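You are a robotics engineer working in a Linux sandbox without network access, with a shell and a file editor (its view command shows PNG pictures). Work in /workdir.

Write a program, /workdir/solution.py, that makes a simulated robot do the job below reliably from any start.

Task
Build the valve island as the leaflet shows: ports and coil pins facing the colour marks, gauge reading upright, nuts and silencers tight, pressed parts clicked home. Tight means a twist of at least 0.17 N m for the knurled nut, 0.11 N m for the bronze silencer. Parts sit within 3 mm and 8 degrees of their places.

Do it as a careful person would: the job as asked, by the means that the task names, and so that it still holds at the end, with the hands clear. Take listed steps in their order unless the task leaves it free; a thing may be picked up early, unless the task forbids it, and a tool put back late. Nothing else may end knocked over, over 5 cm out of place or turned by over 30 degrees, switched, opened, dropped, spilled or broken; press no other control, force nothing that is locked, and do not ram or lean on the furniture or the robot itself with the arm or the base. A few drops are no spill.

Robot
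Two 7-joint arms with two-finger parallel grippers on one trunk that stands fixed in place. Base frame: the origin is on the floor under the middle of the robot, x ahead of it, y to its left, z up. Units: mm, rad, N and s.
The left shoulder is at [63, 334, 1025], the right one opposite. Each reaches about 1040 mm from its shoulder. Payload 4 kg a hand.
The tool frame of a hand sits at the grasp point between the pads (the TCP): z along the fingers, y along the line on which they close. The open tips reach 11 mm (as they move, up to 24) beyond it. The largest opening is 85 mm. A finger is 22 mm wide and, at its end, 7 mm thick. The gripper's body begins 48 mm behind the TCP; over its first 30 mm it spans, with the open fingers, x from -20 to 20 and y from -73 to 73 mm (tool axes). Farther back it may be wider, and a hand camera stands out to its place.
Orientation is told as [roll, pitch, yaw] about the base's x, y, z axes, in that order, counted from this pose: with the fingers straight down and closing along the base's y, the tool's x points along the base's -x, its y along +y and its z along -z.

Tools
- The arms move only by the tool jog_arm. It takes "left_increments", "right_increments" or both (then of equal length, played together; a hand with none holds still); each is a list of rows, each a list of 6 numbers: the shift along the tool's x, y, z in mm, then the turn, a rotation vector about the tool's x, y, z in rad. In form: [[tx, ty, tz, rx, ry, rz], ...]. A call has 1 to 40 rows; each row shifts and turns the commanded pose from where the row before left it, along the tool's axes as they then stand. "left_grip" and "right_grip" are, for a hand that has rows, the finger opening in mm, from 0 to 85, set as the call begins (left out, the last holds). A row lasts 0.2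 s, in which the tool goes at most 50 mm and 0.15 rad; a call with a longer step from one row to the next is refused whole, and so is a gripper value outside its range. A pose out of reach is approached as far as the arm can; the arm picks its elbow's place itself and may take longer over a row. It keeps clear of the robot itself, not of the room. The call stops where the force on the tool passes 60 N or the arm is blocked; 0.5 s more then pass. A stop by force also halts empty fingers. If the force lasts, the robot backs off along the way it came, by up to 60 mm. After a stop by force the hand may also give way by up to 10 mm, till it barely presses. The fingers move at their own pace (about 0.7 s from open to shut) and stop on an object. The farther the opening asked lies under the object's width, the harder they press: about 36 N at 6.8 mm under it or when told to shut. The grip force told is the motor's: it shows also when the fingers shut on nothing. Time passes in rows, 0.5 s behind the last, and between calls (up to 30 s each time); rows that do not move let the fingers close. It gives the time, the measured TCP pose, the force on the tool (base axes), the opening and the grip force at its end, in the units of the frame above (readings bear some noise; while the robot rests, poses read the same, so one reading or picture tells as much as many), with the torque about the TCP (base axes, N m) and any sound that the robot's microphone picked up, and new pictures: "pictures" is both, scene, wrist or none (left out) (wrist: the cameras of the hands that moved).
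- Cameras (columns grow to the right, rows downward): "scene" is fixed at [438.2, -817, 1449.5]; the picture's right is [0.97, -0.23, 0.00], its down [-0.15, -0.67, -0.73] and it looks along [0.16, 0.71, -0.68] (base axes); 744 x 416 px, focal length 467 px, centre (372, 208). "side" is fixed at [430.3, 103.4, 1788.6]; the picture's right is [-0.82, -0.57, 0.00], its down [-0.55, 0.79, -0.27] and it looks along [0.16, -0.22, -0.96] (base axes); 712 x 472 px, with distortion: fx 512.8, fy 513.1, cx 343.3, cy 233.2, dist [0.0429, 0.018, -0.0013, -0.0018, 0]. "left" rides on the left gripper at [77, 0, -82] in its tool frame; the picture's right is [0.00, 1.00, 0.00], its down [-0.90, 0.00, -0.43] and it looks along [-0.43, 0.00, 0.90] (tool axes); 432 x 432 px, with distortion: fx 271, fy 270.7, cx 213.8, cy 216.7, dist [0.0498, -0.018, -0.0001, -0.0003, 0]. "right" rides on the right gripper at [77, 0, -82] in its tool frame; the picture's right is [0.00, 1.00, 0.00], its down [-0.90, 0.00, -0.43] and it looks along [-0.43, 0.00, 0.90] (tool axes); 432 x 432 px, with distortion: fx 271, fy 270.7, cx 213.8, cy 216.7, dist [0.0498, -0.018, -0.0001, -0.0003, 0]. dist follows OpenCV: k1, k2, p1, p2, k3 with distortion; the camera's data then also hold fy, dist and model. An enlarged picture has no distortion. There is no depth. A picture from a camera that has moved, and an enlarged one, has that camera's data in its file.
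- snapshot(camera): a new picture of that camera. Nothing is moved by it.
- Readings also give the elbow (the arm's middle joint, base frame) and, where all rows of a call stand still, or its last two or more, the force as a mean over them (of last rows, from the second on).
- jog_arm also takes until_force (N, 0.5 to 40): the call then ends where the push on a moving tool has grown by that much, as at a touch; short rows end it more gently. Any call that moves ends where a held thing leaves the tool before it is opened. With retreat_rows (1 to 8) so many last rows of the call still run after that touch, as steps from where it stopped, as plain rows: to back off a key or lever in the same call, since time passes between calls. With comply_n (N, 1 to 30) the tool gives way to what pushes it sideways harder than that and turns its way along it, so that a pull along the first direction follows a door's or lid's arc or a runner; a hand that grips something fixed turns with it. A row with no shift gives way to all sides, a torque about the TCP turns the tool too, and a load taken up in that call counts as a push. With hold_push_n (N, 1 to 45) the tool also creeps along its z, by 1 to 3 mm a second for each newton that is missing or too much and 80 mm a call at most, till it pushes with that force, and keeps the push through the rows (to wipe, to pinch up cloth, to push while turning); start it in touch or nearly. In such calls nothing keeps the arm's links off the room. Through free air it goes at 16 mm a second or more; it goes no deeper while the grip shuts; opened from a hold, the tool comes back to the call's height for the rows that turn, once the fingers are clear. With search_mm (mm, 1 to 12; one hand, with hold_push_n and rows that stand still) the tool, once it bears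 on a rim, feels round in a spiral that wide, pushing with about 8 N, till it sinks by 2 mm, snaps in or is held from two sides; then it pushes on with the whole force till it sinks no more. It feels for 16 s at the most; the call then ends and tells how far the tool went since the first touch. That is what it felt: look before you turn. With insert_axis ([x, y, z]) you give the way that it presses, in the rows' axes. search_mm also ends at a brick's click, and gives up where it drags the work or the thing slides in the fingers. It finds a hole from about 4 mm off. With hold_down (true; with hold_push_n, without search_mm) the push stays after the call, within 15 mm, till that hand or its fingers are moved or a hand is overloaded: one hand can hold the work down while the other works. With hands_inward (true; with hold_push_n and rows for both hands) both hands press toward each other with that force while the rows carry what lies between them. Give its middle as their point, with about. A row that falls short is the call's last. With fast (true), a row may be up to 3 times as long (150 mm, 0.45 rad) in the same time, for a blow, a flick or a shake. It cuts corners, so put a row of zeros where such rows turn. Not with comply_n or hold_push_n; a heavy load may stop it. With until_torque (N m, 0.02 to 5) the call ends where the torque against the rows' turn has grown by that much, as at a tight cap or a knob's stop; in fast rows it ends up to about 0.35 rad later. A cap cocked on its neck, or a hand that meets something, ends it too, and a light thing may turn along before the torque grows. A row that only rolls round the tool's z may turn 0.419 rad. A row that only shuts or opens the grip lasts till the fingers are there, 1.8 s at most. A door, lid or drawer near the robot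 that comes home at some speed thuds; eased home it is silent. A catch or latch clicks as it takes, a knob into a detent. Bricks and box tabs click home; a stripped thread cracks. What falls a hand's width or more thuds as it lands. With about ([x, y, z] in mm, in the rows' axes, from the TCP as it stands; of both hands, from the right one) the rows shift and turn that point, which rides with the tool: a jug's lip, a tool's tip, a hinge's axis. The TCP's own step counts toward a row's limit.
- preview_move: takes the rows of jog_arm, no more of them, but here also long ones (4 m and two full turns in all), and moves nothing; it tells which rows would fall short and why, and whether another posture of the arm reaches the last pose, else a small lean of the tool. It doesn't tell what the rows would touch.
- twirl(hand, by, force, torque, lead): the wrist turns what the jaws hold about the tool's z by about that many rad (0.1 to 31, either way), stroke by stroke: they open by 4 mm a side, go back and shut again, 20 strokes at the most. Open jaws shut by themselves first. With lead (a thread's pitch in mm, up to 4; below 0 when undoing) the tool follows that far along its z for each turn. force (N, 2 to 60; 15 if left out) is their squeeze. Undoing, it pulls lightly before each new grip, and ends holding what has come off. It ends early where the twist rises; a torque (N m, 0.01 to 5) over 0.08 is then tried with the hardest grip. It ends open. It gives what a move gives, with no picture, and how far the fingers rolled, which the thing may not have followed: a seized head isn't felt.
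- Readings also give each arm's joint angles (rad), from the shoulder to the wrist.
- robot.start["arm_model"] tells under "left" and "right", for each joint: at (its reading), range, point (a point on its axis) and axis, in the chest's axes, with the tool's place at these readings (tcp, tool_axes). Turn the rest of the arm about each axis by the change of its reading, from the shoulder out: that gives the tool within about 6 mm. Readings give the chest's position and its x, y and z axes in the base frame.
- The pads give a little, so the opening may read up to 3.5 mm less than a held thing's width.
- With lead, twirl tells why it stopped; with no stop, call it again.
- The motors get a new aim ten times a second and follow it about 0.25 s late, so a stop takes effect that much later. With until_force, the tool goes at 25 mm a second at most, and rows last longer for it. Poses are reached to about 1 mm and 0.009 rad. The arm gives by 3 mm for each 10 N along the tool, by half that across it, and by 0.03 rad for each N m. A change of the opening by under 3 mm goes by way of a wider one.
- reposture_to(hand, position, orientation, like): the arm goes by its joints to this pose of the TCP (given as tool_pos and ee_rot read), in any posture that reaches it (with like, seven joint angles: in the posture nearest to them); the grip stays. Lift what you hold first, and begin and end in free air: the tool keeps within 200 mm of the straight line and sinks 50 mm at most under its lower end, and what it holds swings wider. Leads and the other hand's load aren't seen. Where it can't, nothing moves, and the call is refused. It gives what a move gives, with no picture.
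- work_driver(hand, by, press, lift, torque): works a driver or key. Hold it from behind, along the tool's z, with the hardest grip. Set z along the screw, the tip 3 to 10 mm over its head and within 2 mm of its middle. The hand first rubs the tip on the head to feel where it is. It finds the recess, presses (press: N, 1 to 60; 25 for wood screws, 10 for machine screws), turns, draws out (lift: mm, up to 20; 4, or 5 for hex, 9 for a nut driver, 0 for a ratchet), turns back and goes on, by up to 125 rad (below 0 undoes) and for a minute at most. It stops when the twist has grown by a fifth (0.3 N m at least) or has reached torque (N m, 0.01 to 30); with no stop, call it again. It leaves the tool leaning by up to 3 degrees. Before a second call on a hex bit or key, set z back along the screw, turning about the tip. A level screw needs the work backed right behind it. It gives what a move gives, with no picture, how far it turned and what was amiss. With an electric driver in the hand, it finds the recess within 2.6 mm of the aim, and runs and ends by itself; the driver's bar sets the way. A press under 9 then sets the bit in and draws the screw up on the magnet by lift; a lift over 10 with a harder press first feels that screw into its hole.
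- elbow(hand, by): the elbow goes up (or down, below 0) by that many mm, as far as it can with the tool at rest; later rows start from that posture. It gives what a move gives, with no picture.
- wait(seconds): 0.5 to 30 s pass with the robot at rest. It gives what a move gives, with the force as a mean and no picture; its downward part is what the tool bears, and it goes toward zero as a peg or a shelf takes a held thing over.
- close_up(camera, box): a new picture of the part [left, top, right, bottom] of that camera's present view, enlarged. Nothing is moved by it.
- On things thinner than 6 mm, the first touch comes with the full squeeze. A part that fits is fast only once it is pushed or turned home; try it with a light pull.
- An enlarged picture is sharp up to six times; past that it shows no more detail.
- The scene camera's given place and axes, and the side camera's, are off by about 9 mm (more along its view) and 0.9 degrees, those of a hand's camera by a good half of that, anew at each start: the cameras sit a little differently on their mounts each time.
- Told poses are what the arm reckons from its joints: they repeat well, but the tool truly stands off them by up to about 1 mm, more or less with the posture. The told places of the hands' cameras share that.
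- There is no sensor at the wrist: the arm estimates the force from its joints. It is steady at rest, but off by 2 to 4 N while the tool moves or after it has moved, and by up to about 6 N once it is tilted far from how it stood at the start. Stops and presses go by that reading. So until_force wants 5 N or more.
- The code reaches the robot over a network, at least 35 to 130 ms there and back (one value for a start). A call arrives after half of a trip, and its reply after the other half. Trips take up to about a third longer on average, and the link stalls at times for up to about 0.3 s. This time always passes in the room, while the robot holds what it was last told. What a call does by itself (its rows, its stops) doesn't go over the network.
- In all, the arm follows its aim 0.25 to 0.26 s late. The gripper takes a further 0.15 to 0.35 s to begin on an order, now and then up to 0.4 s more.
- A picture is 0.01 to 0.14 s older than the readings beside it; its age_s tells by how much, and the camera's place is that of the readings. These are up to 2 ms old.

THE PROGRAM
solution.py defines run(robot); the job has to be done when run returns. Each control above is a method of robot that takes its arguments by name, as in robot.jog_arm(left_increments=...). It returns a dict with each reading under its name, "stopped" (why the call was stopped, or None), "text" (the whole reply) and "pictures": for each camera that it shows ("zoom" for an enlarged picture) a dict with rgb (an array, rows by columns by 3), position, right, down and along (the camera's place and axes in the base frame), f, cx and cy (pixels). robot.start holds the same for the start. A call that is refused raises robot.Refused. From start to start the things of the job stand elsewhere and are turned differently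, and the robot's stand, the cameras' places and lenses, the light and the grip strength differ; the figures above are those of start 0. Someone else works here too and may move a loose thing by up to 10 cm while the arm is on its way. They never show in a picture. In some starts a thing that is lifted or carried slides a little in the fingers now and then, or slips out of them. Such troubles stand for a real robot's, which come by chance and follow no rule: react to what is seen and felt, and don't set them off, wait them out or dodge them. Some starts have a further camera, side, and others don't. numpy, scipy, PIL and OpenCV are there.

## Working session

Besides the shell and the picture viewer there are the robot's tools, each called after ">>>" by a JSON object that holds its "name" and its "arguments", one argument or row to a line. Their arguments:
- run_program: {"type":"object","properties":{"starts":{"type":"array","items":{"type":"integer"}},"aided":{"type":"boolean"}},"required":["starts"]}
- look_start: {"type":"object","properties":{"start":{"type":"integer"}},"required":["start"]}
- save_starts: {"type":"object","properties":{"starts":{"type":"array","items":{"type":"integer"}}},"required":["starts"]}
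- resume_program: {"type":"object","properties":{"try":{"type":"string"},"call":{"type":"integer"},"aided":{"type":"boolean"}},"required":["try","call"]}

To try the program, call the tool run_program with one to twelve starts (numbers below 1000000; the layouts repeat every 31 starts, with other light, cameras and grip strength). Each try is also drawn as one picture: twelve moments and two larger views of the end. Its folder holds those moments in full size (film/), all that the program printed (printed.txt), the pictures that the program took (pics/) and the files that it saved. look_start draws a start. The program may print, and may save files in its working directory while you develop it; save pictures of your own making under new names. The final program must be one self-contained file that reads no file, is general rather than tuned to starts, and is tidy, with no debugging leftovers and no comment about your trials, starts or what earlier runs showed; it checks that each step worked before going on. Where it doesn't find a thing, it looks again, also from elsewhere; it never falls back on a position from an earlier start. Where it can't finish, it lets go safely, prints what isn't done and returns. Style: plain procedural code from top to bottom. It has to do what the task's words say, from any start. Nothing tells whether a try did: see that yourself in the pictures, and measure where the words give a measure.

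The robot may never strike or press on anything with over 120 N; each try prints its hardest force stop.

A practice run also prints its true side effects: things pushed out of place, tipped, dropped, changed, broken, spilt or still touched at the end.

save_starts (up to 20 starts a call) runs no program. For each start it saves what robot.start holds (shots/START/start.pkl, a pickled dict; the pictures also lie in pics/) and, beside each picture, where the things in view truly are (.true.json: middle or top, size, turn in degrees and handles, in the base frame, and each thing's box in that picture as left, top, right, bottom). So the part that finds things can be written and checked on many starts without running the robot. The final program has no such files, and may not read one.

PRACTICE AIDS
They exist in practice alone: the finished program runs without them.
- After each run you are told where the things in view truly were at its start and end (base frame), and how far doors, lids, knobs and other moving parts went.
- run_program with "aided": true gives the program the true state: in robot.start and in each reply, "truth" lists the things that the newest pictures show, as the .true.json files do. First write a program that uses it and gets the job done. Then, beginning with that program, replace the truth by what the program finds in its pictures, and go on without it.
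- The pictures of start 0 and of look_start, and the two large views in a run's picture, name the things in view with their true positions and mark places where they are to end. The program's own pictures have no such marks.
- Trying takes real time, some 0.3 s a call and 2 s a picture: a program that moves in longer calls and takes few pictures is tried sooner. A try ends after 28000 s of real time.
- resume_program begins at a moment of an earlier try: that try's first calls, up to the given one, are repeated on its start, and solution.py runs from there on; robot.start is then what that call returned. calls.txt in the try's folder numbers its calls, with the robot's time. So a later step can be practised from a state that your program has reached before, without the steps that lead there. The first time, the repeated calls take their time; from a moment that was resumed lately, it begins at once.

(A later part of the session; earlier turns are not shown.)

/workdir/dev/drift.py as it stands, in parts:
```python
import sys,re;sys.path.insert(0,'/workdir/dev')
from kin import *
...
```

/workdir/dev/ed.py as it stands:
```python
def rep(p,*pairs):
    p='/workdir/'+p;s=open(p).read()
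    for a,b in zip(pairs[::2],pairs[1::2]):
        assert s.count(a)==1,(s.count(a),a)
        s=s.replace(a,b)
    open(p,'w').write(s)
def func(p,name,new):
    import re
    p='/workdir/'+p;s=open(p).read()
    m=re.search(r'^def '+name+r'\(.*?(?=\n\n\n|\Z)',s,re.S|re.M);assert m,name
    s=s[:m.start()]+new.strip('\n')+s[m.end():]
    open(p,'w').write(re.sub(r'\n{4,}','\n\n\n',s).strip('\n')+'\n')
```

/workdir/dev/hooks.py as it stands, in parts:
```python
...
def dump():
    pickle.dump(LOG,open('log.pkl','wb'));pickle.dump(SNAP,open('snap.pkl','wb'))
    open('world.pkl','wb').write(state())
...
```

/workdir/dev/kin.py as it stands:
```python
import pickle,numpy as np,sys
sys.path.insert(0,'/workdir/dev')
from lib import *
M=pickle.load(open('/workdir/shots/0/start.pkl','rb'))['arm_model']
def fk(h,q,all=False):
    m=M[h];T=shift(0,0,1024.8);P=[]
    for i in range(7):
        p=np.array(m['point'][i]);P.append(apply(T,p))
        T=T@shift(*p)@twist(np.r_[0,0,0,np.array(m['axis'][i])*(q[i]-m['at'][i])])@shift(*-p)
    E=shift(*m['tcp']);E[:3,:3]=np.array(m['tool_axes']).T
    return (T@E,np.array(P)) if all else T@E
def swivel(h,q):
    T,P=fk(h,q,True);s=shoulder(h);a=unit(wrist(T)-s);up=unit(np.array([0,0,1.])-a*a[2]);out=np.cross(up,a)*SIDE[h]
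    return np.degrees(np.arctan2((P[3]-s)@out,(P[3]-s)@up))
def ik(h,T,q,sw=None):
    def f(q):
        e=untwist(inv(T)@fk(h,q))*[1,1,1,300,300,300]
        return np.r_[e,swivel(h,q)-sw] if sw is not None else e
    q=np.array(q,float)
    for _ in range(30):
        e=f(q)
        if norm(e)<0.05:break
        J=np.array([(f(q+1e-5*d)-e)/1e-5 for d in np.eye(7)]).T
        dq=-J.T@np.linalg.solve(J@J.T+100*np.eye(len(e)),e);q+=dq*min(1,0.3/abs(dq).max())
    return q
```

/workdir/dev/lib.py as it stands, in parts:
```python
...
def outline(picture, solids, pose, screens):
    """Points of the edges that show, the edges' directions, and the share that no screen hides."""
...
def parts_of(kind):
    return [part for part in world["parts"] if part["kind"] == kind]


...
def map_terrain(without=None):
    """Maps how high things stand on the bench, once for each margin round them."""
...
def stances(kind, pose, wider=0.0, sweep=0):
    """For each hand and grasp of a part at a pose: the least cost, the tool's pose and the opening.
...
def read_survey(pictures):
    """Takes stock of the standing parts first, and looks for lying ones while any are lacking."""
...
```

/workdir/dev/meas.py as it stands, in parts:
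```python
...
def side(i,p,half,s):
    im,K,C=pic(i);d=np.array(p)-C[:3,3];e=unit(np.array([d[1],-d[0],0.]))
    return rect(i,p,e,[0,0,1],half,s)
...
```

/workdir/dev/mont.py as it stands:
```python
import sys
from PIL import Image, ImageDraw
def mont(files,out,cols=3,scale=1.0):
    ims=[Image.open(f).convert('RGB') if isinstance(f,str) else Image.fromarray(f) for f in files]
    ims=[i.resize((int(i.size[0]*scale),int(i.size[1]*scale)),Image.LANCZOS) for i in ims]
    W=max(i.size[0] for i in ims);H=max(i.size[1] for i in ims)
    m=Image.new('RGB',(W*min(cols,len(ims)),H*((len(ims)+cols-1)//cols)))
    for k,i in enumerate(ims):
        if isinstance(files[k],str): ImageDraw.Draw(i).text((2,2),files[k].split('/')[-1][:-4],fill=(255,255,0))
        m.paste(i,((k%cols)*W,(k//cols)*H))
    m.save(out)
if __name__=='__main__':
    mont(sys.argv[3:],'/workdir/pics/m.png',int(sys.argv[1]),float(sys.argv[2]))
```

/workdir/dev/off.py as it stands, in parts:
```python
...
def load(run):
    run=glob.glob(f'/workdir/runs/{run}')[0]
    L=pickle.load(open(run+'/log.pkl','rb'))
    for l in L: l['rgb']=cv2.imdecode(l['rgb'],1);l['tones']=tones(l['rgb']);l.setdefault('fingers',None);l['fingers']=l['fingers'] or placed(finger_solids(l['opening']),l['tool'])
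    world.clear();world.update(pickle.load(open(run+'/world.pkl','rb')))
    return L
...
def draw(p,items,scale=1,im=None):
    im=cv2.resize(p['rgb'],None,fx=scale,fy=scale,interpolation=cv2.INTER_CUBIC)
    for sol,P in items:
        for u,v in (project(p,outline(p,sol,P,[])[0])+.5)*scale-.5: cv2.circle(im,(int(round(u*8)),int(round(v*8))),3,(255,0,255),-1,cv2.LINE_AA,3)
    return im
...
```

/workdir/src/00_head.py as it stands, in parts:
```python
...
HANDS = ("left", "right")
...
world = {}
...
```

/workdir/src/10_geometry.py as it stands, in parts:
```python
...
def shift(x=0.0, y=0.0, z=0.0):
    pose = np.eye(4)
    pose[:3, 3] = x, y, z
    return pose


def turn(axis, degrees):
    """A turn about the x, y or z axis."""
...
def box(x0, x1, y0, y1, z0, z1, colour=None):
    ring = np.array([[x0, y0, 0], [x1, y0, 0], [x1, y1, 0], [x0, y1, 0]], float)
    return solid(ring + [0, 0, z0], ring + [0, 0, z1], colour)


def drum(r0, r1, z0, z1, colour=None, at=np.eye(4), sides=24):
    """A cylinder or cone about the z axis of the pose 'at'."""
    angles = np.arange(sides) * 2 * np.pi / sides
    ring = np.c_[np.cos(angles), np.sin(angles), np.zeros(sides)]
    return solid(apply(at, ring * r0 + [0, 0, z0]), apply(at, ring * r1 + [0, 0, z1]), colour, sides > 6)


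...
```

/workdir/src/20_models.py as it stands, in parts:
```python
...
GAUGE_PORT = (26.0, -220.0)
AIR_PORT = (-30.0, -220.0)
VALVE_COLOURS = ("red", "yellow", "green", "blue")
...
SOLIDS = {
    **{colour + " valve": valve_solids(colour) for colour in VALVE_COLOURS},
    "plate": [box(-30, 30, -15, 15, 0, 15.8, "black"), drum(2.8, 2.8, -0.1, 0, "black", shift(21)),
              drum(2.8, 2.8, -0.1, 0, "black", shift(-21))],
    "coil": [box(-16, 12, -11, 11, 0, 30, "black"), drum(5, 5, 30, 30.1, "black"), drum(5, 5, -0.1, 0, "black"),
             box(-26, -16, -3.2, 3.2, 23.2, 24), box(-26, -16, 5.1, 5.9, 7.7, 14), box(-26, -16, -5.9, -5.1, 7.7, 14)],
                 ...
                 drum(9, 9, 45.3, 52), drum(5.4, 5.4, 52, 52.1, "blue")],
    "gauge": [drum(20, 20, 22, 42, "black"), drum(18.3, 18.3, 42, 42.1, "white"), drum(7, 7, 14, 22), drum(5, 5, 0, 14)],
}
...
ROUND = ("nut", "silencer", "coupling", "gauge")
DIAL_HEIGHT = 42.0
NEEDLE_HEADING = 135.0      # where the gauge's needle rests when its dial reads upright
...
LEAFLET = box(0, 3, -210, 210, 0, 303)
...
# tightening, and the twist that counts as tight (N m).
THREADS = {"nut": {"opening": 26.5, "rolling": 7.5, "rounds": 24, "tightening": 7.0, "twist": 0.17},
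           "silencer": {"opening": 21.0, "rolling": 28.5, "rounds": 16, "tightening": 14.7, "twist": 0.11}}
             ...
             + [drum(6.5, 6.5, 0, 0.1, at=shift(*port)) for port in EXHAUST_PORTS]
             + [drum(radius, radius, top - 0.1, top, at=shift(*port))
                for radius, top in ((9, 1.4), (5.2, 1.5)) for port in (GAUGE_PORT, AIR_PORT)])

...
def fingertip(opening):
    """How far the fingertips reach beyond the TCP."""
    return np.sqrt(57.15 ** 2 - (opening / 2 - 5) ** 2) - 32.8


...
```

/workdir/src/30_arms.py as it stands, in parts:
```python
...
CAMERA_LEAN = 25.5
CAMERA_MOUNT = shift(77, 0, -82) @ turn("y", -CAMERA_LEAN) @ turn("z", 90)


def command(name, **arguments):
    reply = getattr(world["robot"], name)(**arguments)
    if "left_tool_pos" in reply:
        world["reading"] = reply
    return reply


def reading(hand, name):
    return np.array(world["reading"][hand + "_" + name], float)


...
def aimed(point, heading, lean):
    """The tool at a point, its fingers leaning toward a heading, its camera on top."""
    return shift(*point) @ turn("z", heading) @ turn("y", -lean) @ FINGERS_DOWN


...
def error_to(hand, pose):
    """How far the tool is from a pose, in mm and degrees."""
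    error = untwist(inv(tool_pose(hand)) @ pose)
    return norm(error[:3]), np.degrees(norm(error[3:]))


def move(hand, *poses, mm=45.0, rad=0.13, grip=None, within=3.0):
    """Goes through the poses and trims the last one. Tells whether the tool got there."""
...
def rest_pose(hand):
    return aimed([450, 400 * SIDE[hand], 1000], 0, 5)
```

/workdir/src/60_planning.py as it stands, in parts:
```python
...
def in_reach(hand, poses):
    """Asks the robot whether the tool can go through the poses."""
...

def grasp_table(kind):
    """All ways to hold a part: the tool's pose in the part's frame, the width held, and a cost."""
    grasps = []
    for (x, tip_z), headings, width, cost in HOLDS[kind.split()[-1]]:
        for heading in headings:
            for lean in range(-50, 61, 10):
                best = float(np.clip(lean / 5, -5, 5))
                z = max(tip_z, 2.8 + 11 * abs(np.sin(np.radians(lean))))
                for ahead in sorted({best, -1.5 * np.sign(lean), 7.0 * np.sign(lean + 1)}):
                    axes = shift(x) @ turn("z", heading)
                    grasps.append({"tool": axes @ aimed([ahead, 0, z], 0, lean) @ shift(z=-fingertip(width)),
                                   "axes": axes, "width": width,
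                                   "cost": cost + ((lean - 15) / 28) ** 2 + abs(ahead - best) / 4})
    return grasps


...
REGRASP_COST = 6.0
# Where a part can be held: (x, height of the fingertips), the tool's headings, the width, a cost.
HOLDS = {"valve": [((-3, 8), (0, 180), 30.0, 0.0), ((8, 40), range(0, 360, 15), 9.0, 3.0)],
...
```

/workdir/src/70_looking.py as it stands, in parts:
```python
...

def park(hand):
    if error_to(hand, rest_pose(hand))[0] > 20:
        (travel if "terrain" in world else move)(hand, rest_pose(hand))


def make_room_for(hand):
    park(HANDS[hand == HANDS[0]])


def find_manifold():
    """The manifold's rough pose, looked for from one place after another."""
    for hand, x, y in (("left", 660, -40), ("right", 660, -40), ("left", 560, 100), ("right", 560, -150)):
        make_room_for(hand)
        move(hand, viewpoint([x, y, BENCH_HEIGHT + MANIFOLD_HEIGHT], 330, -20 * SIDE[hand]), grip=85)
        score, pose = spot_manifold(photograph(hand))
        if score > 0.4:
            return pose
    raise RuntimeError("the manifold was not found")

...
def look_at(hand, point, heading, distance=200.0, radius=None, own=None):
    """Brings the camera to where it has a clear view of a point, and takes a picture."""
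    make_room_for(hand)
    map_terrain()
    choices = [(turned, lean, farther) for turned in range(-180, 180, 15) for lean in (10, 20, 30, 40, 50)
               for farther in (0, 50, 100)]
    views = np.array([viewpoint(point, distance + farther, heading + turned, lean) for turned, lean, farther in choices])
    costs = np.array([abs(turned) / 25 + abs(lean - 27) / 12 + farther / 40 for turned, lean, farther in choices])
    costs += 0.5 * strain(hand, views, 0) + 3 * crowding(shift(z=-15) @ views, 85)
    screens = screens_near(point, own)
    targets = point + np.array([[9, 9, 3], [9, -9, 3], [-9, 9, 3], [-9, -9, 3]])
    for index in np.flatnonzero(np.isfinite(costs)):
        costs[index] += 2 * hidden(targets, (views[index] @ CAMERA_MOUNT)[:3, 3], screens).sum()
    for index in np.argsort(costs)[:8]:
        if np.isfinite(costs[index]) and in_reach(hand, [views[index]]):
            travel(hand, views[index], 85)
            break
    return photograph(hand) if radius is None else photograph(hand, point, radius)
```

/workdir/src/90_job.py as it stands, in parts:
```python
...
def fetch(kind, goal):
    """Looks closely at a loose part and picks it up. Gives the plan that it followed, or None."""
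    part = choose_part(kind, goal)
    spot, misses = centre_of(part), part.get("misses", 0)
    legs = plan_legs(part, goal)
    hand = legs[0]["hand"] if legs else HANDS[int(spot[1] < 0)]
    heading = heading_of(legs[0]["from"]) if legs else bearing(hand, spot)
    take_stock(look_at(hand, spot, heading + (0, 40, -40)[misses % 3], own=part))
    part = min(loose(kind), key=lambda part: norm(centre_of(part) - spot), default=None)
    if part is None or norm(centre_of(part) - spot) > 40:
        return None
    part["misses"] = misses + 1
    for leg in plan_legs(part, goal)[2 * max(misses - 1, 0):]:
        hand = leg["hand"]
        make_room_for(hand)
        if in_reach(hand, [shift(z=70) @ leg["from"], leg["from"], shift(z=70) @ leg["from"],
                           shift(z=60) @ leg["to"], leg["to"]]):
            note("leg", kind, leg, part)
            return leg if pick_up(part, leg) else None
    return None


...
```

View /workdir/pics/m.png

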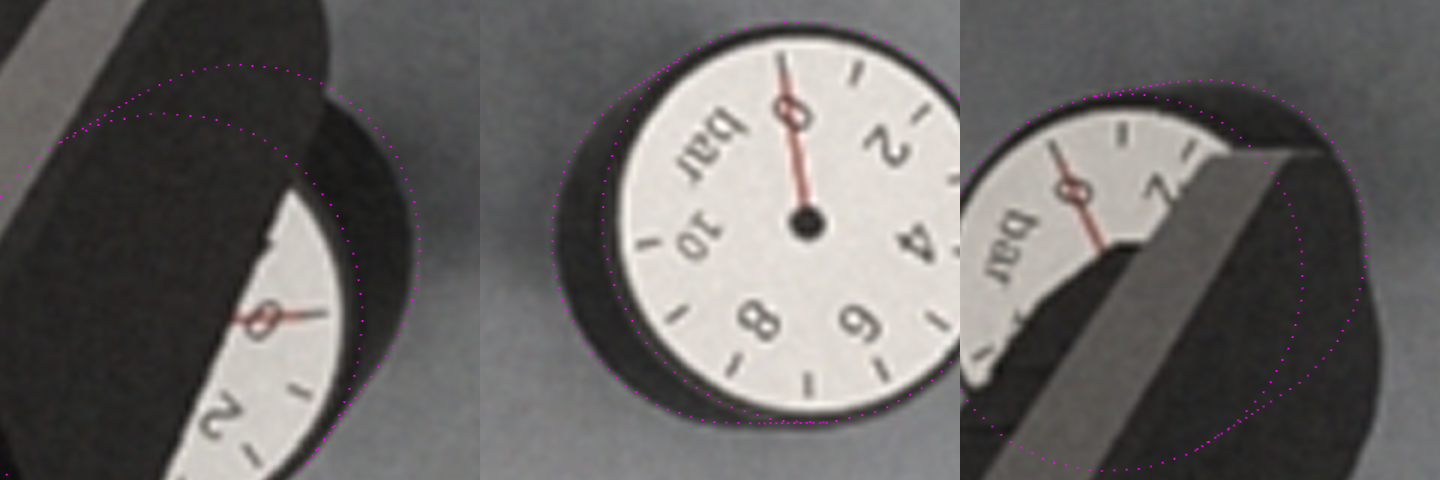

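```bash
cd /workdir && cat > /tmp/e.py <<'E'
import sys;sys.path.insert(0,'/workdir/dev')
from ed import *
rep('src/20_models.py',
'''[drum(20, 20, 22, 42, "black"), drum(18.3, 18.3, 42, 42.1, "white"), drum(7, 7, 14, 22), drum(5, 5, 0, 14)],''',
'''[drum(19.7, 19.7, 22, 40, "black"), drum(18.1, 18.1, 40, 40.1, "white"), drum(7, 7, 14, 22),
              drum(4, 4, 0, 14)],''',
'DIAL_HEIGHT = 42.0','DIAL_HEIGHT = 40.0',
'''             + [drum(radius, radius, top - 0.1, top, at=shift(*port))
                for radius, top in ((9, 1.4), (5.2, 1.5)) for port in (GAUGE_PORT, AIR_PORT)])''',
'''             + [drum(bore + rim, bore + rim, top - 0.1, top, at=shift(*port))
                for rim, top in ((4.1, 1.4), (0, 1.5)) for port, bore in ((GAUGE_PORT, 4.3), (AIR_PORT, 5.3))])''')
rep('src/30_arms.py','''turn("z", 90)

''','''turn("z", 90)
REST_JOINTS = [-1.12, 0.61, -1.47, 1.77, 0.67, 1.27, -0.49]     # either arm at rest, its elbow up and out

''')
func('src/70_looking.py','park','''
def park(hand):
    """Takes a hand to its rest and unwinds its arm there. Tells whether anything had to move."""
    rest = rest_pose(hand)
    away = error_to(hand, rest)[0] > 20
    if away:
        (travel if "terrain" in world else move)(hand, rest)
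    wound = abs(reading(hand, "joint angles") - REST_JOINTS).max() > 0.25
    if wound:
        command("reposture_to", hand=hand, position=rest[:3, 3].tolist(), like=REST_JOINTS,
                orientation=Rotation.from_matrix((rest @ turn("y", 180))[:3, :3]).as_euler("xyz").tolist())
    return away or wound
''')
func('src/70_looking.py','make_room_for','''
def make_room_for(hand):
    """Parks the other hand, and this one too if its arm has drifted into a cramped posture."""
    park(HANDS[hand == HANDS[0]])
    joints = reading(hand, "joint angles")
    if joints[1] < 0.2 or joints[5] < 0 or abs(joints[2] - REST_JOINTS[2]) > 0.9:
        park(hand)


def can_reach(hand, poses):
    """Whether the empty hand can go through the poses, if need be from its rest."""
    return in_reach(hand, poses) or (park(hand) and in_reach(hand, poses))
''')
rep('src/70_looking.py','and in_reach(hand, [views[index]])','and can_reach(hand, [views[index]])')
rep('src/90_job.py','''[2 * max(misses - 1, 0):]:''','''[2 * max(misses - 1, 0):][:15]:''',
'''        if in_reach(hand, [shift(z=70) @ leg["from"], leg["from"], shift(z=70) @ leg["from"],
                           shift(z=60) @ leg["to"], leg["to"]]):''',
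'''        if can_reach(hand, [shift(z=70) @ leg["from"], leg["from"], shift(z=70) @ leg["from"],
                            shift(z=60) @ leg["to"], leg["to"]]):''')
rep('src/20_models.py','"rounds": 24','"rounds": 27')
func('src/60_planning.py','grasp_table','''
def grasps_at(floor, tip_z, headings, width, cost, leans=range(-50, 61, 10)):
    """Ways to hold a part over a spot of the floor that it rests on, each with a cost.

    'floor' and the tool's poses are in the part's frame; 'tip_z' is the fingertips' height over that floor.
    """
    grasps = []
    for heading in headings:
        axes = floor @ turn("z", heading)
        for lean in leans:
            best = float(np.clip(lean / 5, -5, 5))
            z = max(tip_z, 2.8 + 11 * abs(np.sin(np.radians(lean))))
            for ahead in sorted({best, -1.5 * np.sign(lean), 7.0 * np.sign(lean + 1)}):
                grasps.append({"tool": axes @ aimed([ahead, 0, z], 0, lean) @ shift(z=-fingertip(width)),
                               "axes": axes, "width": width,
                               "cost": cost + ((lean - 15) / 28) ** 2 + abs(ahead - best) / 4})
    return grasps


def beside(z, radius):
    """The floor under a part that lies on its side."""
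    return shift(z=z) @ turn("y", 90) @ shift(z=-radius)


def overhead(z):
    """The floor under a part that stands on its head."""
    return shift(z=z) @ turn("x", 180)
''')
s=open('/workdir/src/60_planning.py').read()
s=s[:s.index('# Where a part can be held')]+'''EITHER_WAY = (0, 180)
ALL_ROUND = range(0, 360, 15)
FEW_LEANS = (-20, 0, 20, 40)
GRASPS = {
    **dict.fromkeys((colour + " valve" for colour in VALVE_COLOURS),
                    grasps_at(shift(-3), 8, EITHER_WAY, 30, 0) + grasps_at(shift(8), 40, ALL_ROUND, 9, 3)
                    + grasps_at(shift(-4.6), 10, (90, 270), 69, 5)),
    "plate": (grasps_at(shift(), 3, [0], 30, 0) + grasps_at(shift(), 3, [90], 60, 1)
              + grasps_at(overhead(16), 3, [90], 60, 4)),
    "coil": (grasps_at(shift(-1), 10, EITHER_WAY, 22, 0) + grasps_at(shift(-1), 21, EITHER_WAY, 22, 3)
             + grasps_at(overhead(30), 10, EITHER_WAY, 22, 4) + grasps_at(shift(-7), 6, (90, 270), 38, 6)),
    "nut": grasps_at(shift(), 3, [0], 24, 0) + grasps_at(overhead(15), 3, [0], 24, 4),
    "silencer": (grasps_at(shift(), 21, [0], 19, 0) + grasps_at(shift(), 35, [0], 18, 3)
                 + grasps_at(beside(29, 10), 6, EITHER_WAY, 19, 3, FEW_LEANS)
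                 + grasps_at(beside(21.6, 10), 4, [90], 43, 4, [0])),
    "coupling": (grasps_at(shift(), 27, [0], 23, 0) + grasps_at(shift(), 37, [0], 23, 3)
                 + grasps_at(beside(35, 11.5), 7, EITHER_WAY, 23, 3, FEW_LEANS)
                 + grasps_at(beside(26, 11.5), 5, (90, 270), 52, 4, [0])),
    "gauge": grasps_at(shift(), 24, ALL_ROUND, 39.4, 0) + grasps_at(overhead(40), 3, ALL_ROUND, 39.4, 4),
}
'''
s=s.replace('beside(21.6, 10), 4, [90], 43','beside(21.6, 10), 4, (90, 270), 43')
open('/workdir/src/60_planning.py','w').write(s)
E
python3 /tmp/e.py && ./mk.sh dev/none.py && time python3 dev/tplan.py 14 15
```

```text
14 87 s red va l c6.9 w9+14/14 106/20>-59/20 h823 | yellow l c1.7 w30+14/9 24/20>1/20 h885 | green  l c8.9 w30+14/14 42/20>-90/20 h787 STAGE | blue v l c4.4 w9+14/14 -1/40>-14/40 h890 | plate r c2.5 w30+14/9 33/20>1/20 h821 | coil l c0.9 w22+14/14 -75/20>1/20 h849 | coil r c2.3 w22+14/14 91/20>1/20 h887 | coil r c2.6 w22+9/14 -90/20>1/20 h889 | coil l c7.4 w22+14/14 -11/10>-90/10 h785 STAGE | nut l c0.4 w24+14/14 -40/30>1/30 h883 | nut r c0.4 w24+14/14 -0/30>41/30 h891 | nut r c0.3 w24+14/14 -20/20>41/20 h891 | nut r c0.2 w24+14/14 -10/20>41/20 h883 | silenc r c0.1 w19+14/14 -20/20>31/20 h821 | silenc r c0.1 w19+14/14 10/10>31/10 h821 | gauge r c1.5 w39+14/14 18/40>31/40 h874 | coupling NONE
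15 79 s red va l c1.2 w30+14/14 -94/10>0/10 h822 | yellow l c8.4 w9+14/14 130/-10>-60/-10 h855 | green  l c5.9 w30+14/9 1/-20>-180/-20 h849 | blue v l c4.5 w9+14/14 79/10>-75/10 h891 | plate r c1.7 w60+14/14 5/10>90/10 h822 | coil l c0.2 w22+14/14 -54/20>0/20 h890 | coil l c2.8 w22+14/14 -119/-0>0/-0 h890 | coil r c3.4 w22+14/14 149/20>0/20 h889 | coil l c7.7 w22+14/14 -26/20>-90/20 h888 STAGE | nut l c0.2 w24+14/14 -50/20>10/20 h887 | nut l c0.6 w24+14/14 -70/30>0/30 h889 | nut r c1.0 w24+14/14 -0/40>60/40 h907 | nut r c1.9 w24+14/14 10/30>50/30 h889 | silenc r c0.9 w19+14/14 80/10>40/10 h822 | silenc r c1.1 w19+14/14 60/20>40/20 h822 | gauge r c0.5 w39+14/14 30/10>-15/10 h822 | coupli r c8.9 w23+14/14 7/28>0/60 h856
real	3m13.377s
user	3m10.524s
sys	0m2.995s
```

```bash
cd /workdir && cat > /tmp/a.py <<'E'
import sys;sys.path.insert(0,'/workdir/dev')
from off import *
D=pickle.load(open('dev/surv.pkl','rb'))
L,w=D[14];world.clear();world.update(w);world['parts']=[]
S=[l for l in L if l['tag']=='survey']
read_survey(S)
pickle.dump({k:v for k,v in world.items() if k not in('terrain','fixed heights')},open('dev/w14.pkl','wb'))
p=parts_of('coupling')[0]
print(inv(world['bench'])@p['pose'],inv(world['bench'])@world['leaflet'],world['bench'])
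map_terrain(p);s=stances('coupling',p['pose'])
print(np.isfinite(s['cost']).sum())
ims=[draw(l,[(SOLIDS['coupling'],p['pose']),([LEAFLET],world['leaflet']),([LEAFLET_FOOT0:=box(0,121,-210,210,0,3)],world['leaflet']@turn('y',-15))]) for l in S if outline(l,SOLIDS['coupling'],p['pose'],[])[2]>.5]
mont(ims+['shots/14/pics/'+f for f in __import__('os').listdir('shots/14/pics') if 'scene' in f and f.endswith('png')],'pics/m.png',2)
E
python3 /tmp/a.py
```

```text
[[   0.      0.06   -1.    191.34]
 [   0.     -1.     -0.06 -306.79]
 [  -1.      0.     -0.    -23.62]
 [   0.      0.      0.      1.  ]] [[  0.97  -0.02   0.26  96.  ]
 [  0.02   1.     0.   -71.51]
 [ -0.26   0.     0.97 -36.  ]
 [  0.     0.     0.     1.  ]] [[  1.    -0.01   0.   718.77]
 [  0.01   1.     0.   -74.18]
 [  0.     0.     1.   775.12]
 [  0.     0.     0.     1.  ]]
0
```

View /workdir/pics/m.png

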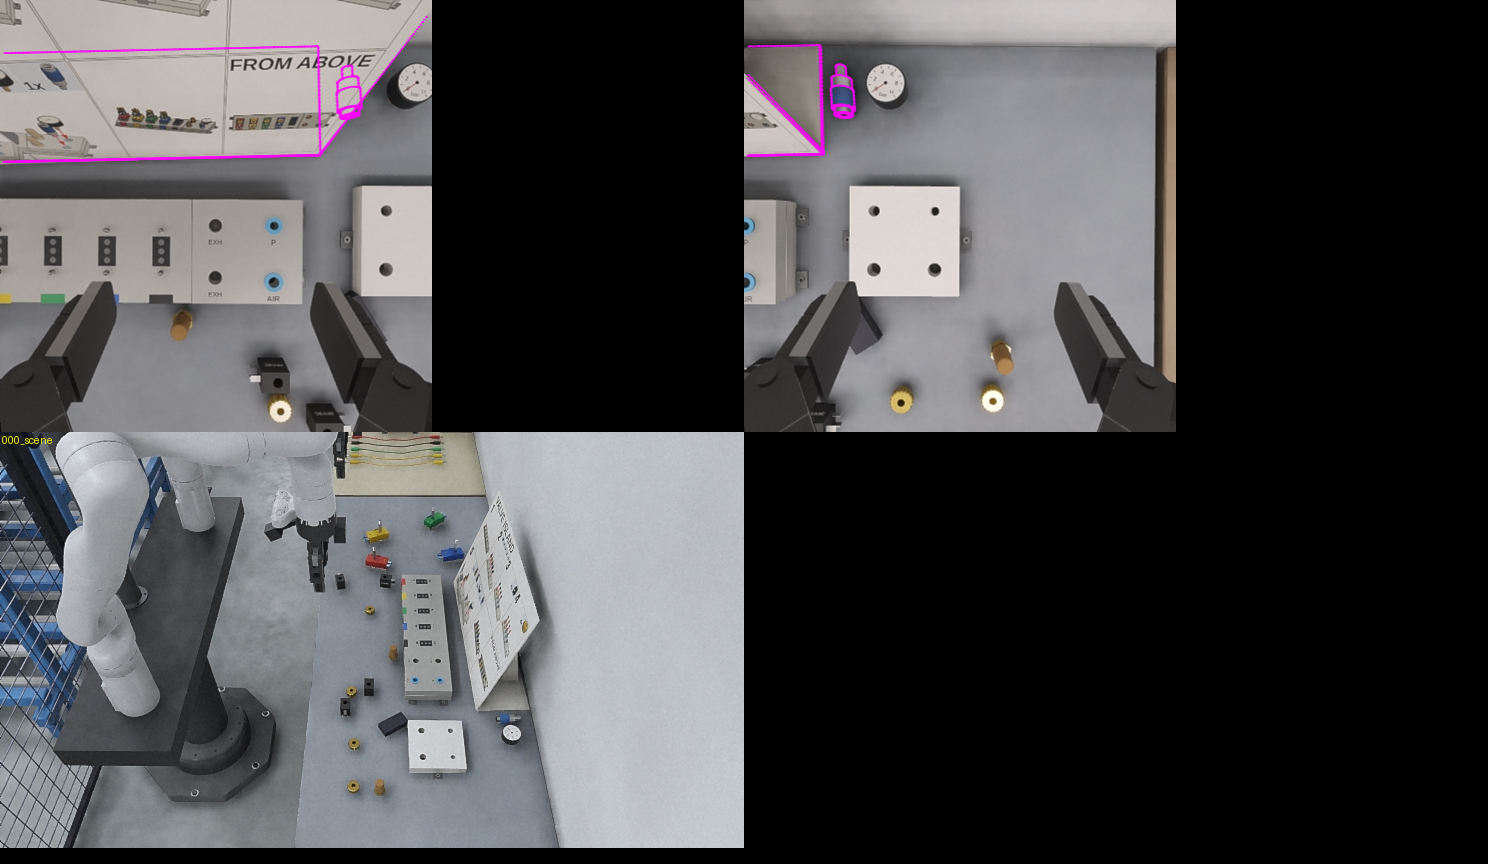

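>>> {"name": "run_program", "arguments": {
  "starts": [2,3,5,8,9,15]
}}

```text
start 2: the program ran to its end; ended at 773 s after 375 calls; force stops 0; side effects: none; picture: runs/013_start2/film.png
truly, at the start (base frame, mm): solenoid coil middle [628.0, 328.0, 755.0], turned -66.0 degrees; solenoid coil middle [471.0, 124.0, 755.0], turned 134.0 degrees; solenoid coil middle [570.0, -61.0, 755.0], turned 44.0 degrees; solenoid coil middle [564.0, 137.0, 755.0], turned -151.0 degrees; red valve middle [490.0, 209.0, 775.0], turned 179.0 degrees; knurled nut middle [451.0, -157.0, 747.0], turned 88.0 degrees; yellow valve middle [672.0, 469.0, 775.0], turned 88.0 degrees; knurled nut middle [568.0, -126.0, 747.0], turned 70.0 degrees; green valve middle [719.0, 280.0, 775.0], turned -22.0 degrees; knurled nut middle [581.0, -435.0, 747.0], turned -49.0 degrees; blue valve middle [531.0, 39.0, 775.0], turned -118.0 degrees; knurled nut middle [734.0, -85.0, 747.0], turned -8.0 degrees; blanking plate middle [546.0, -325.0, 748.0], turned 43.0 degrees; bronze silencer middle [544.0, -127.0, 762.0], turned 175.0 degrees; bronze silencer middle [585.0, -247.0, 762.0], turned 57.0 degrees; air coupling middle [484.0, -430.0, 766.0], turned 57.0 degrees
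truly, at the end (base frame, mm): solenoid coil middle [670.0, 181.0, 819.0], turned -90.0 degrees; solenoid coil middle [669.0, 74.0, 819.0], turned -90.0 degrees; solenoid coil middle [670.0, 20.0, 819.0], turned -90.0 degrees; solenoid coil middle [669.0, 128.0, 819.0], turned -90.0 degrees; red valve middle [664.0, 182.0, 811.0], turned -90.0 degrees; knurled nut middle [676.0, 182.0, 842.0], turned 132.0 degrees; yellow valve middle [664.0, 128.0, 811.0], turned -90.0 degrees; knurled nut middle [676.0, 74.0, 842.0], turned 44.0 degrees; green valve middle [664.0, 74.0, 811.0], turned -90.0 degrees; knurled nut middle [676.0, 128.0, 842.0], turned -60.0 degrees; blue valve middle [664.0, 20.0, 811.0], turned -89.0 degrees; knurled nut middle [734.0, -85.0, 747.0], turned -8.0 degrees; blanking plate middle [668.0, -34.0, 784.0], turned 90.0 degrees; bronze silencer middle [544.0, -127.0, 762.0], turned 175.0 degrees; bronze silencer middle [585.0, -247.0, 762.0], turned 57.0 degrees; air coupling middle [484.0, -430.0, 766.0], turned 57.0 degrees
Stopped: the nut could not be fitted. Not fitted: nut, silencer, silencer, gauge, coupling.
t 773 real 1043 cpu 201 []

start 3: the program ran to its end; ended at 1445 s after 728 calls; force stops 0; side effects: none; picture: runs/013_start3/film.png
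truly, at the start (base frame, mm): solenoid coil middle [471.0, -90.0, 755.0], turned -107.0 degrees; solenoid coil middle [547.0, -37.0, 755.0], turned -13.0 degrees; solenoid coil middle [539.0, 236.0, 755.0], turned 115.0 degrees; solenoid coil middle [536.0, -246.0, 755.0], turned -159.0 degrees; red valve middle [637.0, 270.0, 775.0], turned 102.0 degrees; knurled nut middle [620.0, -198.0, 747.0], turned -81.0 degrees; yellow valve middle [791.0, 303.0, 775.0], turned 156.0 degrees; knurled nut middle [566.0, 15.0, 747.0], turned -111.0 degrees; green valve middle [618.0, 450.0, 775.0], turned 120.0 degrees; knurled nut middle [462.0, -200.0, 747.0], turned -62.0 degrees; blue valve middle [494.0, 33.0, 775.0], turned -110.0 degrees; knurled nut middle [574.0, 115.0, 747.0], turned 119.0 degrees; blanking plate middle [534.0, -393.0, 748.0], turned 39.0 degrees; bronze silencer middle [554.0, -180.0, 762.0], turned -23.0 degrees; bronze silencer middle [487.0, -282.0, 762.0], turned 150.0 degrees; air coupling middle [545.0, -131.0, 766.0], turned 131.0 degrees
truly, at the end (base frame, mm): solenoid coil middle [669.0, 182.0, 819.0], turned -90.0 degrees; solenoid coil middle [669.0, 74.0, 819.0], turned -91.0 degrees; solenoid coil middle [670.0, 21.0, 819.0], turned -91.0 degrees; solenoid coil middle [670.0, 128.0, 819.0], turned -90.0 degrees; red valve middle [664.0, 182.0, 811.0], turned -90.0 degrees; knurled nut middle [676.0, 20.0, 842.0], turned -166.0 degrees; yellow valve middle [664.0, 128.0, 811.0], turned -90.0 degrees; knurled nut middle [676.0, 182.0, 842.0], turned -99.0 degrees; green valve middle [664.0, 74.0, 811.0], turned -90.0 degrees; knurled nut middle [676.0, 74.0, 842.0], turned -12.0 degrees; blue valve middle [664.0, 20.0, 811.0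], turned -90.0 degrees; knurled nut middle [676.0, 128.0, 842.0], turned 117.0 degrees; blanking plate middle [668.0, -34.0, 784.0], turned 90.0 degrees; bronze silencer middle [694.0, -88.0, 790.0], turned -42.0 degrees; bronze silencer middle [642.0, -88.0, 790.0], turned 140.0 degrees; air coupling middle [545.0, -131.0, 766.0], turned 131.0 degrees
Stopped: the silencer could not be fitted. Not fitted: silencer, gauge, coupling.
t 1445 real 2025 cpu 390 ['#593 stopped in row 7 (right hand): the held thing left', '#606 stopped in row 6 (right hand): the held thing left', '#619 stopped in row 6 (right hand): the held thing left', '#632 stopped in row 6 (right hand): the held thing left', '#645 stopped in row 6 (right hand): the held thing left', '#658 stopped in row 6 (right hand): the held thing left', '#671 stopped in row 6 (right hand): the held thing left', '#684 stopped in row 6 (right hand): the held thing left', '#697 stopped in row 6 (right hand): the held thing left', '#710 stopped in row 6 (right hand): the held thing left', '#723 stopped in row 6 (right hand): the held thing left']

start 5: the program ran to its end; ended at 971 s after 510 calls; force stops 0; side effects: none; picture: runs/013_start5/film.png
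truly, at the start (base frame, mm): solenoid coil middle [566.0, 29.0, 755.0], turned 86.0 degrees; solenoid coil middle [747.0, 216.0, 755.0], turned 129.0 degrees; solenoid coil middle [598.0, 273.0, 755.0], turned 16.0 degrees; solenoid coil middle [624.0, 78.0, 755.0], turned 169.0 degrees; red valve middle [666.0, 384.0, 775.0], turned -27.0 degrees; knurled nut middle [641.0, -107.0, 747.0], turned 65.0 degrees; yellow valve middle [534.0, 423.0, 775.0], turned -88.0 degrees; knurled nut middle [553.0, -192.0, 747.0], turned 174.0 degrees; green valve middle [534.0, 237.0, 775.0], turned 157.0 degrees; knurled nut middle [538.0, -86.0, 747.0], turned 141.0 degrees; blue valve middle [634.0, 198.0, 775.0], turned -158.0 degrees; knurled nut middle [894.0, -287.0, 747.0], turned -116.0 degrees; blanking plate middle [521.0, -284.0, 748.0], turned 3.0 degrees; bronze silencer middle [624.0, -313.0, 762.0], turned 98.0 degrees; bronze silencer middle [785.0, -86.0, 762.0], turned -173.0 degrees; air coupling middle [617.0, -243.0, 766.0], turned 24.0 degrees
truly, at the end (base frame, mm): solenoid coil middle [719.0, 24.0, 819.0], turned -91.0 degrees; solenoid coil middle [720.0, -30.0, 819.0], turned -90.0 degrees; solenoid coil middle [720.0, 132.0, 819.0], turned -91.0 degrees; solenoid coil middle [719.0, 78.0, 819.0], turned -90.0 degrees; red valve middle [714.0, 132.0, 811.0], turned -90.0 degrees; knurled nut middle [726.0, 24.0, 842.0], turned 32.0 degrees; yellow valve middle [714.0, 78.0, 811.0], turned -90.0 degrees; knurled nut middle [726.0, 78.0, 842.0], turned -152.0 degrees; green valve middle [714.0, 24.0, 811.0], turned -90.0 degrees; knurled nut middle [726.0, 132.0, 842.0], turned 152.0 degrees; blue valve middle [714.0, -30.0, 811.0], turned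 -90.0 degrees; knurled nut middle [726.0, -30.0, 842.0], turned -174.0 degrees; blanking plate middle [718.0, -84.0, 784.0], turned -90.0 degrees; bronze silencer middle [744.0, -138.0, 790.0], turned 98.0 degrees; bronze silencer middle [692.0, -138.0, 790.0], turned 167.0 degrees; air coupling middle [689.0, -196.0, 791.0], turned 12.0 degrees
The valve island is built.
t 971 real 1291 cpu 156 ['8coilx3', '15gaugex2']

start 8: the program ran to its end; ended at 1350 s after 617 calls; force stops 0; side effects: none; picture: runs/013_start8/film.png
truly, at the start (base frame, mm): solenoid coil middle [510.0, 254.0, 755.0], turned 151.0 degrees; solenoid coil middle [656.0, 341.0, 755.0], turned -95.0 degrees; solenoid coil middle [599.0, -70.0, 755.0], turned -129.0 degrees; solenoid coil middle [578.0, -128.0, 755.0], turned -14.0 degrees; red valve middle [617.0, -9.0, 775.0], turned 108.0 degrees; knurled nut middle [572.0, -349.0, 747.0], turned 91.0 degrees; yellow valve middle [657.0, 229.0, 775.0], turned -1.0 degrees; knurled nut middle [505.0, -329.0, 747.0], turned 119.0 degrees; green valve middle [787.0, 180.0, 775.0], turned 163.0 degrees; knurled nut middle [672.0, -562.0, 747.0], turned 163.0 degrees; blue valve middle [557.0, 69.0, 775.0], turned 36.0 degrees; knurled nut middle [625.0, -149.0, 747.0], turned 87.0 degrees; blanking plate middle [792.0, -559.0, 748.0], turned -148.0 degrees; bronze silencer middle [847.0, -473.0, 762.0], turned 153.0 degrees; bronze silencer middle [740.0, -299.0, 751.0], turned 14.0 degrees; air coupling middle [608.0, -200.0, 751.0], turned -100.0 degrees
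truly, at the end (base frame, mm): solenoid coil middle [720.0, -80.0, 819.0], turned -90.0 degrees; solenoid coil middle [719.0, 28.0, 819.0], turned -90.0 degrees; solenoid coil middle [720.0, 82.0, 819.0], turned -91.0 degrees; solenoid coil middle [719.0, -25.0, 819.0], turned -91.0 degrees; red valve middle [714.0, 82.0, 811.0], turned -90.0 degrees; knurled nut middle [726.0, -26.0, 842.0], turned 67.0 degrees; yellow valve middle [714.0, 28.0, 811.0], turned -90.0 degrees; knurled nut middle [726.0, -80.0, 842.0], turned 86.0 degrees; green valve middle [714.0, -26.0, 811.0], turned -90.0 degrees; knurled nut middle [726.0, 28.0, 842.0], turned 89.0 degrees; blue valve middle [714.0, -80.0, 811.0], turned -90.0 degrees; knurled nut middle [726.0, 82.0, 842.0], turned 116.0 degrees; blanking plate middle [718.0, -134.0, 784.0], turned -90.0 degrees; bronze silencer middle [744.0, -188.0, 790.0], turned 163.0 degrees; bronze silencer middle [692.0, -188.0, 790.0], turned -127.0 degrees; air coupling middle [689.0, -246.0, 790.0], turned 27.0 degrees
The valve island is built.
t 1350 real 1836 cpu 304 ['6coilx2', '#285 stopped in row 10 (right hand): the held thing lef', '10nutx2', '#518 stopped in row 4 (right hand): the held thing left', '14silencerx8', '16couplingx2']

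start 9: the program ran to its end; ended at 882 s after 405 calls; force stops 0; side effects: none; picture: runs/013_start9/film.png
truly, at the start (base frame, mm): solenoid coil middle [487.0, 54.0, 755.0], turned -73.0 degrees; solenoid coil middle [436.0, 307.0, 755.0], turned 13.0 degrees; solenoid coil middle [515.0, -128.0, 755.0], turned 73.0 degrees; solenoid coil middle [400.0, 95.0, 755.0], turned 71.0 degrees; red valve middle [708.0, 407.0, 775.0], turned 45.0 degrees; knurled nut middle [471.0, 230.0, 747.0], turned -174.0 degrees; yellow valve middle [674.0, 282.0, 775.0], turned 11.0 degrees; knurled nut middle [476.0, -336.0, 747.0], turned 122.0 degrees; green valve middle [543.0, 270.0, 775.0], turned -46.0 degrees; knurled nut middle [688.0, -178.0, 747.0], turned -171.0 degrees; blue valve middle [523.0, 161.0, 775.0], turned -20.0 degrees; knurled nut middle [486.0, 1.0, 747.0], turned 156.0 degrees; blanking plate middle [415.0, -79.0, 748.0], turned -108.0 degrees; bronze silencer middle [541.0, -432.0, 762.0], turned 32.0 degrees; bronze silencer middle [488.0, -81.0, 762.0], turned -13.0 degrees; air coupling middle [543.0, -194.0, 766.0], turned -141.0 degrees
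truly, at the end (base frame, mm): solenoid coil middle [620.0, 132.0, 819.0], turned -90.0 degrees; solenoid coil middle [619.0, 78.0, 819.0], turned -91.0 degrees; solenoid coil middle [619.0, -30.0, 819.0], turned -90.0 degrees; solenoid coil middle [620.0, 24.0, 819.0], turned -91.0 degrees; red valve middle [614.0, 132.0, 811.0], turned -90.0 degrees; knurled nut middle [626.0, 78.0, 842.0], turned 177.0 degrees; yellow valve middle [614.0, 78.0, 811.0], turned -90.0 degrees; knurled nut middle [626.0, 24.0, 842.0], turned 94.0 degrees; green valve middle [614.0, 24.0, 811.0], turned -90.0 degrees; knurled nut middle [688.0, -178.0, 747.0], turned -171.0 degrees; blue valve middle [614.0, -30.0, 811.0], turned -90.0 degrees; knurled nut middle [626.0, 132.0, 842.0], turned 176.0 degrees; blanking plate middle [618.0, -84.0, 784.0], turned -90.0 degrees; bronze silencer middle [541.0, -432.0, 762.0], turned 32.0 degrees; bronze silencer middle [488.0, -81.0, 762.0], turned -13.0 degrees; air coupling middle [543.0, -194.0, 766.0], turned -141.0 degrees
Stopped: the nut could not be fitted. Not fitted: nut, silencer, silencer, gauge, coupling.
t 882 real 1118 cpu 229 ['4platex2']

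start 15: the program ran to its end; ended at 1581 s after 768 calls; force stops 0; side effects: none; picture: runs/013_start15/film.png
truly, at the start (base frame, mm): solenoid coil middle [671.0, 290.0, 755.0], turned 63.0 degrees; solenoid coil middle [691.0, 360.0, 755.0], turned 151.0 degrees; solenoid coil middle [528.0, -12.0, 755.0], turned -144.0 degrees; solenoid coil middle [490.0, -104.0, 755.0], turned 59.0 degrees; red valve middle [436.0, 206.0, 775.0], turned 175.0 degrees; knurled nut middle [718.0, -203.0, 747.0], turned -135.0 degrees; yellow valve middle [772.0, 334.0, 775.0], turned 100.0 degrees; knurled nut middle [448.0, -201.0, 747.0], turned -179.0 degrees; green valve middle [444.0, 128.0, 775.0], turned 92.0 degrees; knurled nut middle [409.0, -87.0, 747.0], turned 59.0 degrees; blue valve middle [617.0, 354.0, 775.0], turned 63.0 degrees; knurled nut middle [802.0, -380.0, 747.0], turned -105.0 degrees; blanking plate middle [421.0, -305.0, 748.0], turned -175.0 degrees; bronze silencer middle [583.0, -376.0, 762.0], turned -52.0 degrees; bronze silencer middle [667.0, -197.0, 762.0], turned -29.0 degrees; air coupling middle [701.0, -112.0, 764.0], turned 11.0 degrees
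truly, at the end (base frame, mm): solenoid coil middle [619.0, 20.0, 819.0], turned -90.0 degrees; solenoid coil middle [548.0, 161.0, 778.0], turned 175.0 degrees; solenoid coil middle [619.0, 181.0, 819.0], turned -90.0 degrees; solenoid coil middle [619.0, 74.0, 819.0], turned -90.0 degrees; red valve middle [614.0, 182.0, 811.0], turned -90.0 degrees; knurled nut middle [628.0, 125.0, 787.0], turned -171.0 degrees; yellow valve middle [543.0, 154.0, 774.0], turned 175.0 degrees; knurled nut middle [557.0, 182.0, 785.0], turned 170.0 degrees; green valve middle [614.0, 74.0, 811.0], turned -90.0 degrees; knurled nut middle [626.0, 182.0, 842.0], turned 94.0 degrees; blue valve middle [614.0, 20.0, 811.0], turned -90.0 degrees; knurled nut middle [627.0, 102.0, 783.0], turned 141.0 degrees; blanking plate middle [618.0, -34.0, 784.0], turned -90.0 degrees; bronze silencer middle [583.0, -376.0, 762.0], turned -52.0 degrees; bronze silencer middle [667.0, -197.0, 762.0], turned -29.0 degrees; air coupling middle [701.0, -112.0, 764.0], turned 11.0 degrees
Stopped: the nut could not be fitted. Not fitted: nut, nut, nut, silencer, silencer, gauge, coupling.
t 1581 real 1961 cpu 279 ['4platex2', '8coilx2']
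```

```bash
cd /workdir && grep -n "== STEP" runs/013_start15/log.txt | tail -4; grep -E "^>> (sits|press|LEG|stroke)" runs/013_start15/log.txt | sed -n '4,7p;24,50p' | cut -c1-170
```

```text
303:== STEP 7 coil call 225 t 437.0 real 588 parts 17
330:== STEP 8 coil call 244 t 471.9 real 628 parts 17
375:== STEP 9 nut call 278 t 534.2 real 701 parts 17
418:== STEP 10 nut call 312 t 609.3 real 794 parts 17
>> press True [ 0.47 -0.66 -4.56 -0.    0.   -0.  ]
>> sits yellow valve 0.67 [-0.31 -0.21  1.47] [-0.07  0.23 -0.76]
>> LEG green valve left c5.9 w9 o23/23 -134/10>45/10  [440.2  126.84 740.  ] tilt0 score0.49
>> sits green valve 0.67 [-0.07  0.14  1.21] [ 0.05  0.23 -0.15]
>> sits coil 0.76 [-0.92  0.34  1.19] [ 0.28  0.54 -0.79]
>> LEG nut left c0.2 w24 o38/38 -50/20>10/20  [408.97 -87.79 740.1 ] tilt0 score0.52
>> stroke [24.9 24.1 23.2 24.9] 0.28
>> sits nut 0.82 [ 0.52 -0.19 -0.11] [-0.01 -0.05  0.  ]
>> LEG nut left c0.6 w24 o38/38 -70/30>0/30  [ 448.77 -201.24  740.1 ] tilt0 score0.54
>> stroke [24.9 23.2 24.4 24.9] 0.15
>> stroke [24.9 24.1 24.4 24.9] 0.12
>> stroke [24.9 24.1 24.4 24.9] 0.05
>> stroke [24.9 24.1 24.4 24.9] 0.16
>> stroke [24.9 24.1 24.4 24.9] 0.1
>> stroke [24.9 24.1 24.1 24.9] 0.17
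>> stroke [24.9 24.1 24.1 24.9] 0.19
>> stroke [24.9 24.1 24.1 24.9] 0.16
>> stroke [24.9 24.1 24.1 24.9] 0.11
>> sits nut 0.78 [ 0.41  0.02 -0.13] [ 0.03 -0.07  0.  ]
>> LEG nut left c0.1 w24 o38/38 -20/20>0/20  [626.57 127.42 833.12] tilt0 score0.52
>> stroke [0. 0. 0. 0.] -0.02
>> stroke [0. 0. 0. 0.] 0.01
>> stroke [0. 0. 0. 0.] 0.01
>> stroke [0. 0. 0. 0.] -0.01
>> stroke [0. 0. 0. 0.] -0.04
>> stroke [0. 0. 0. 0.] -0.03
>> stroke [0. 0. 0. 0.] 0.04
>> stroke [0. 0. 0. 0.] 0.04
>> stroke [0. 0. 0. 0.] -0.05
>> sits nut 0.15 [ 0.45 -1.47  0.07] [0.06 0.05 0.  ]
>> LEG nut right c1.1 w24 o38/38 -0/40>70/40  [ 803.85 -381.    740.1 ] tilt0 score0.48
```

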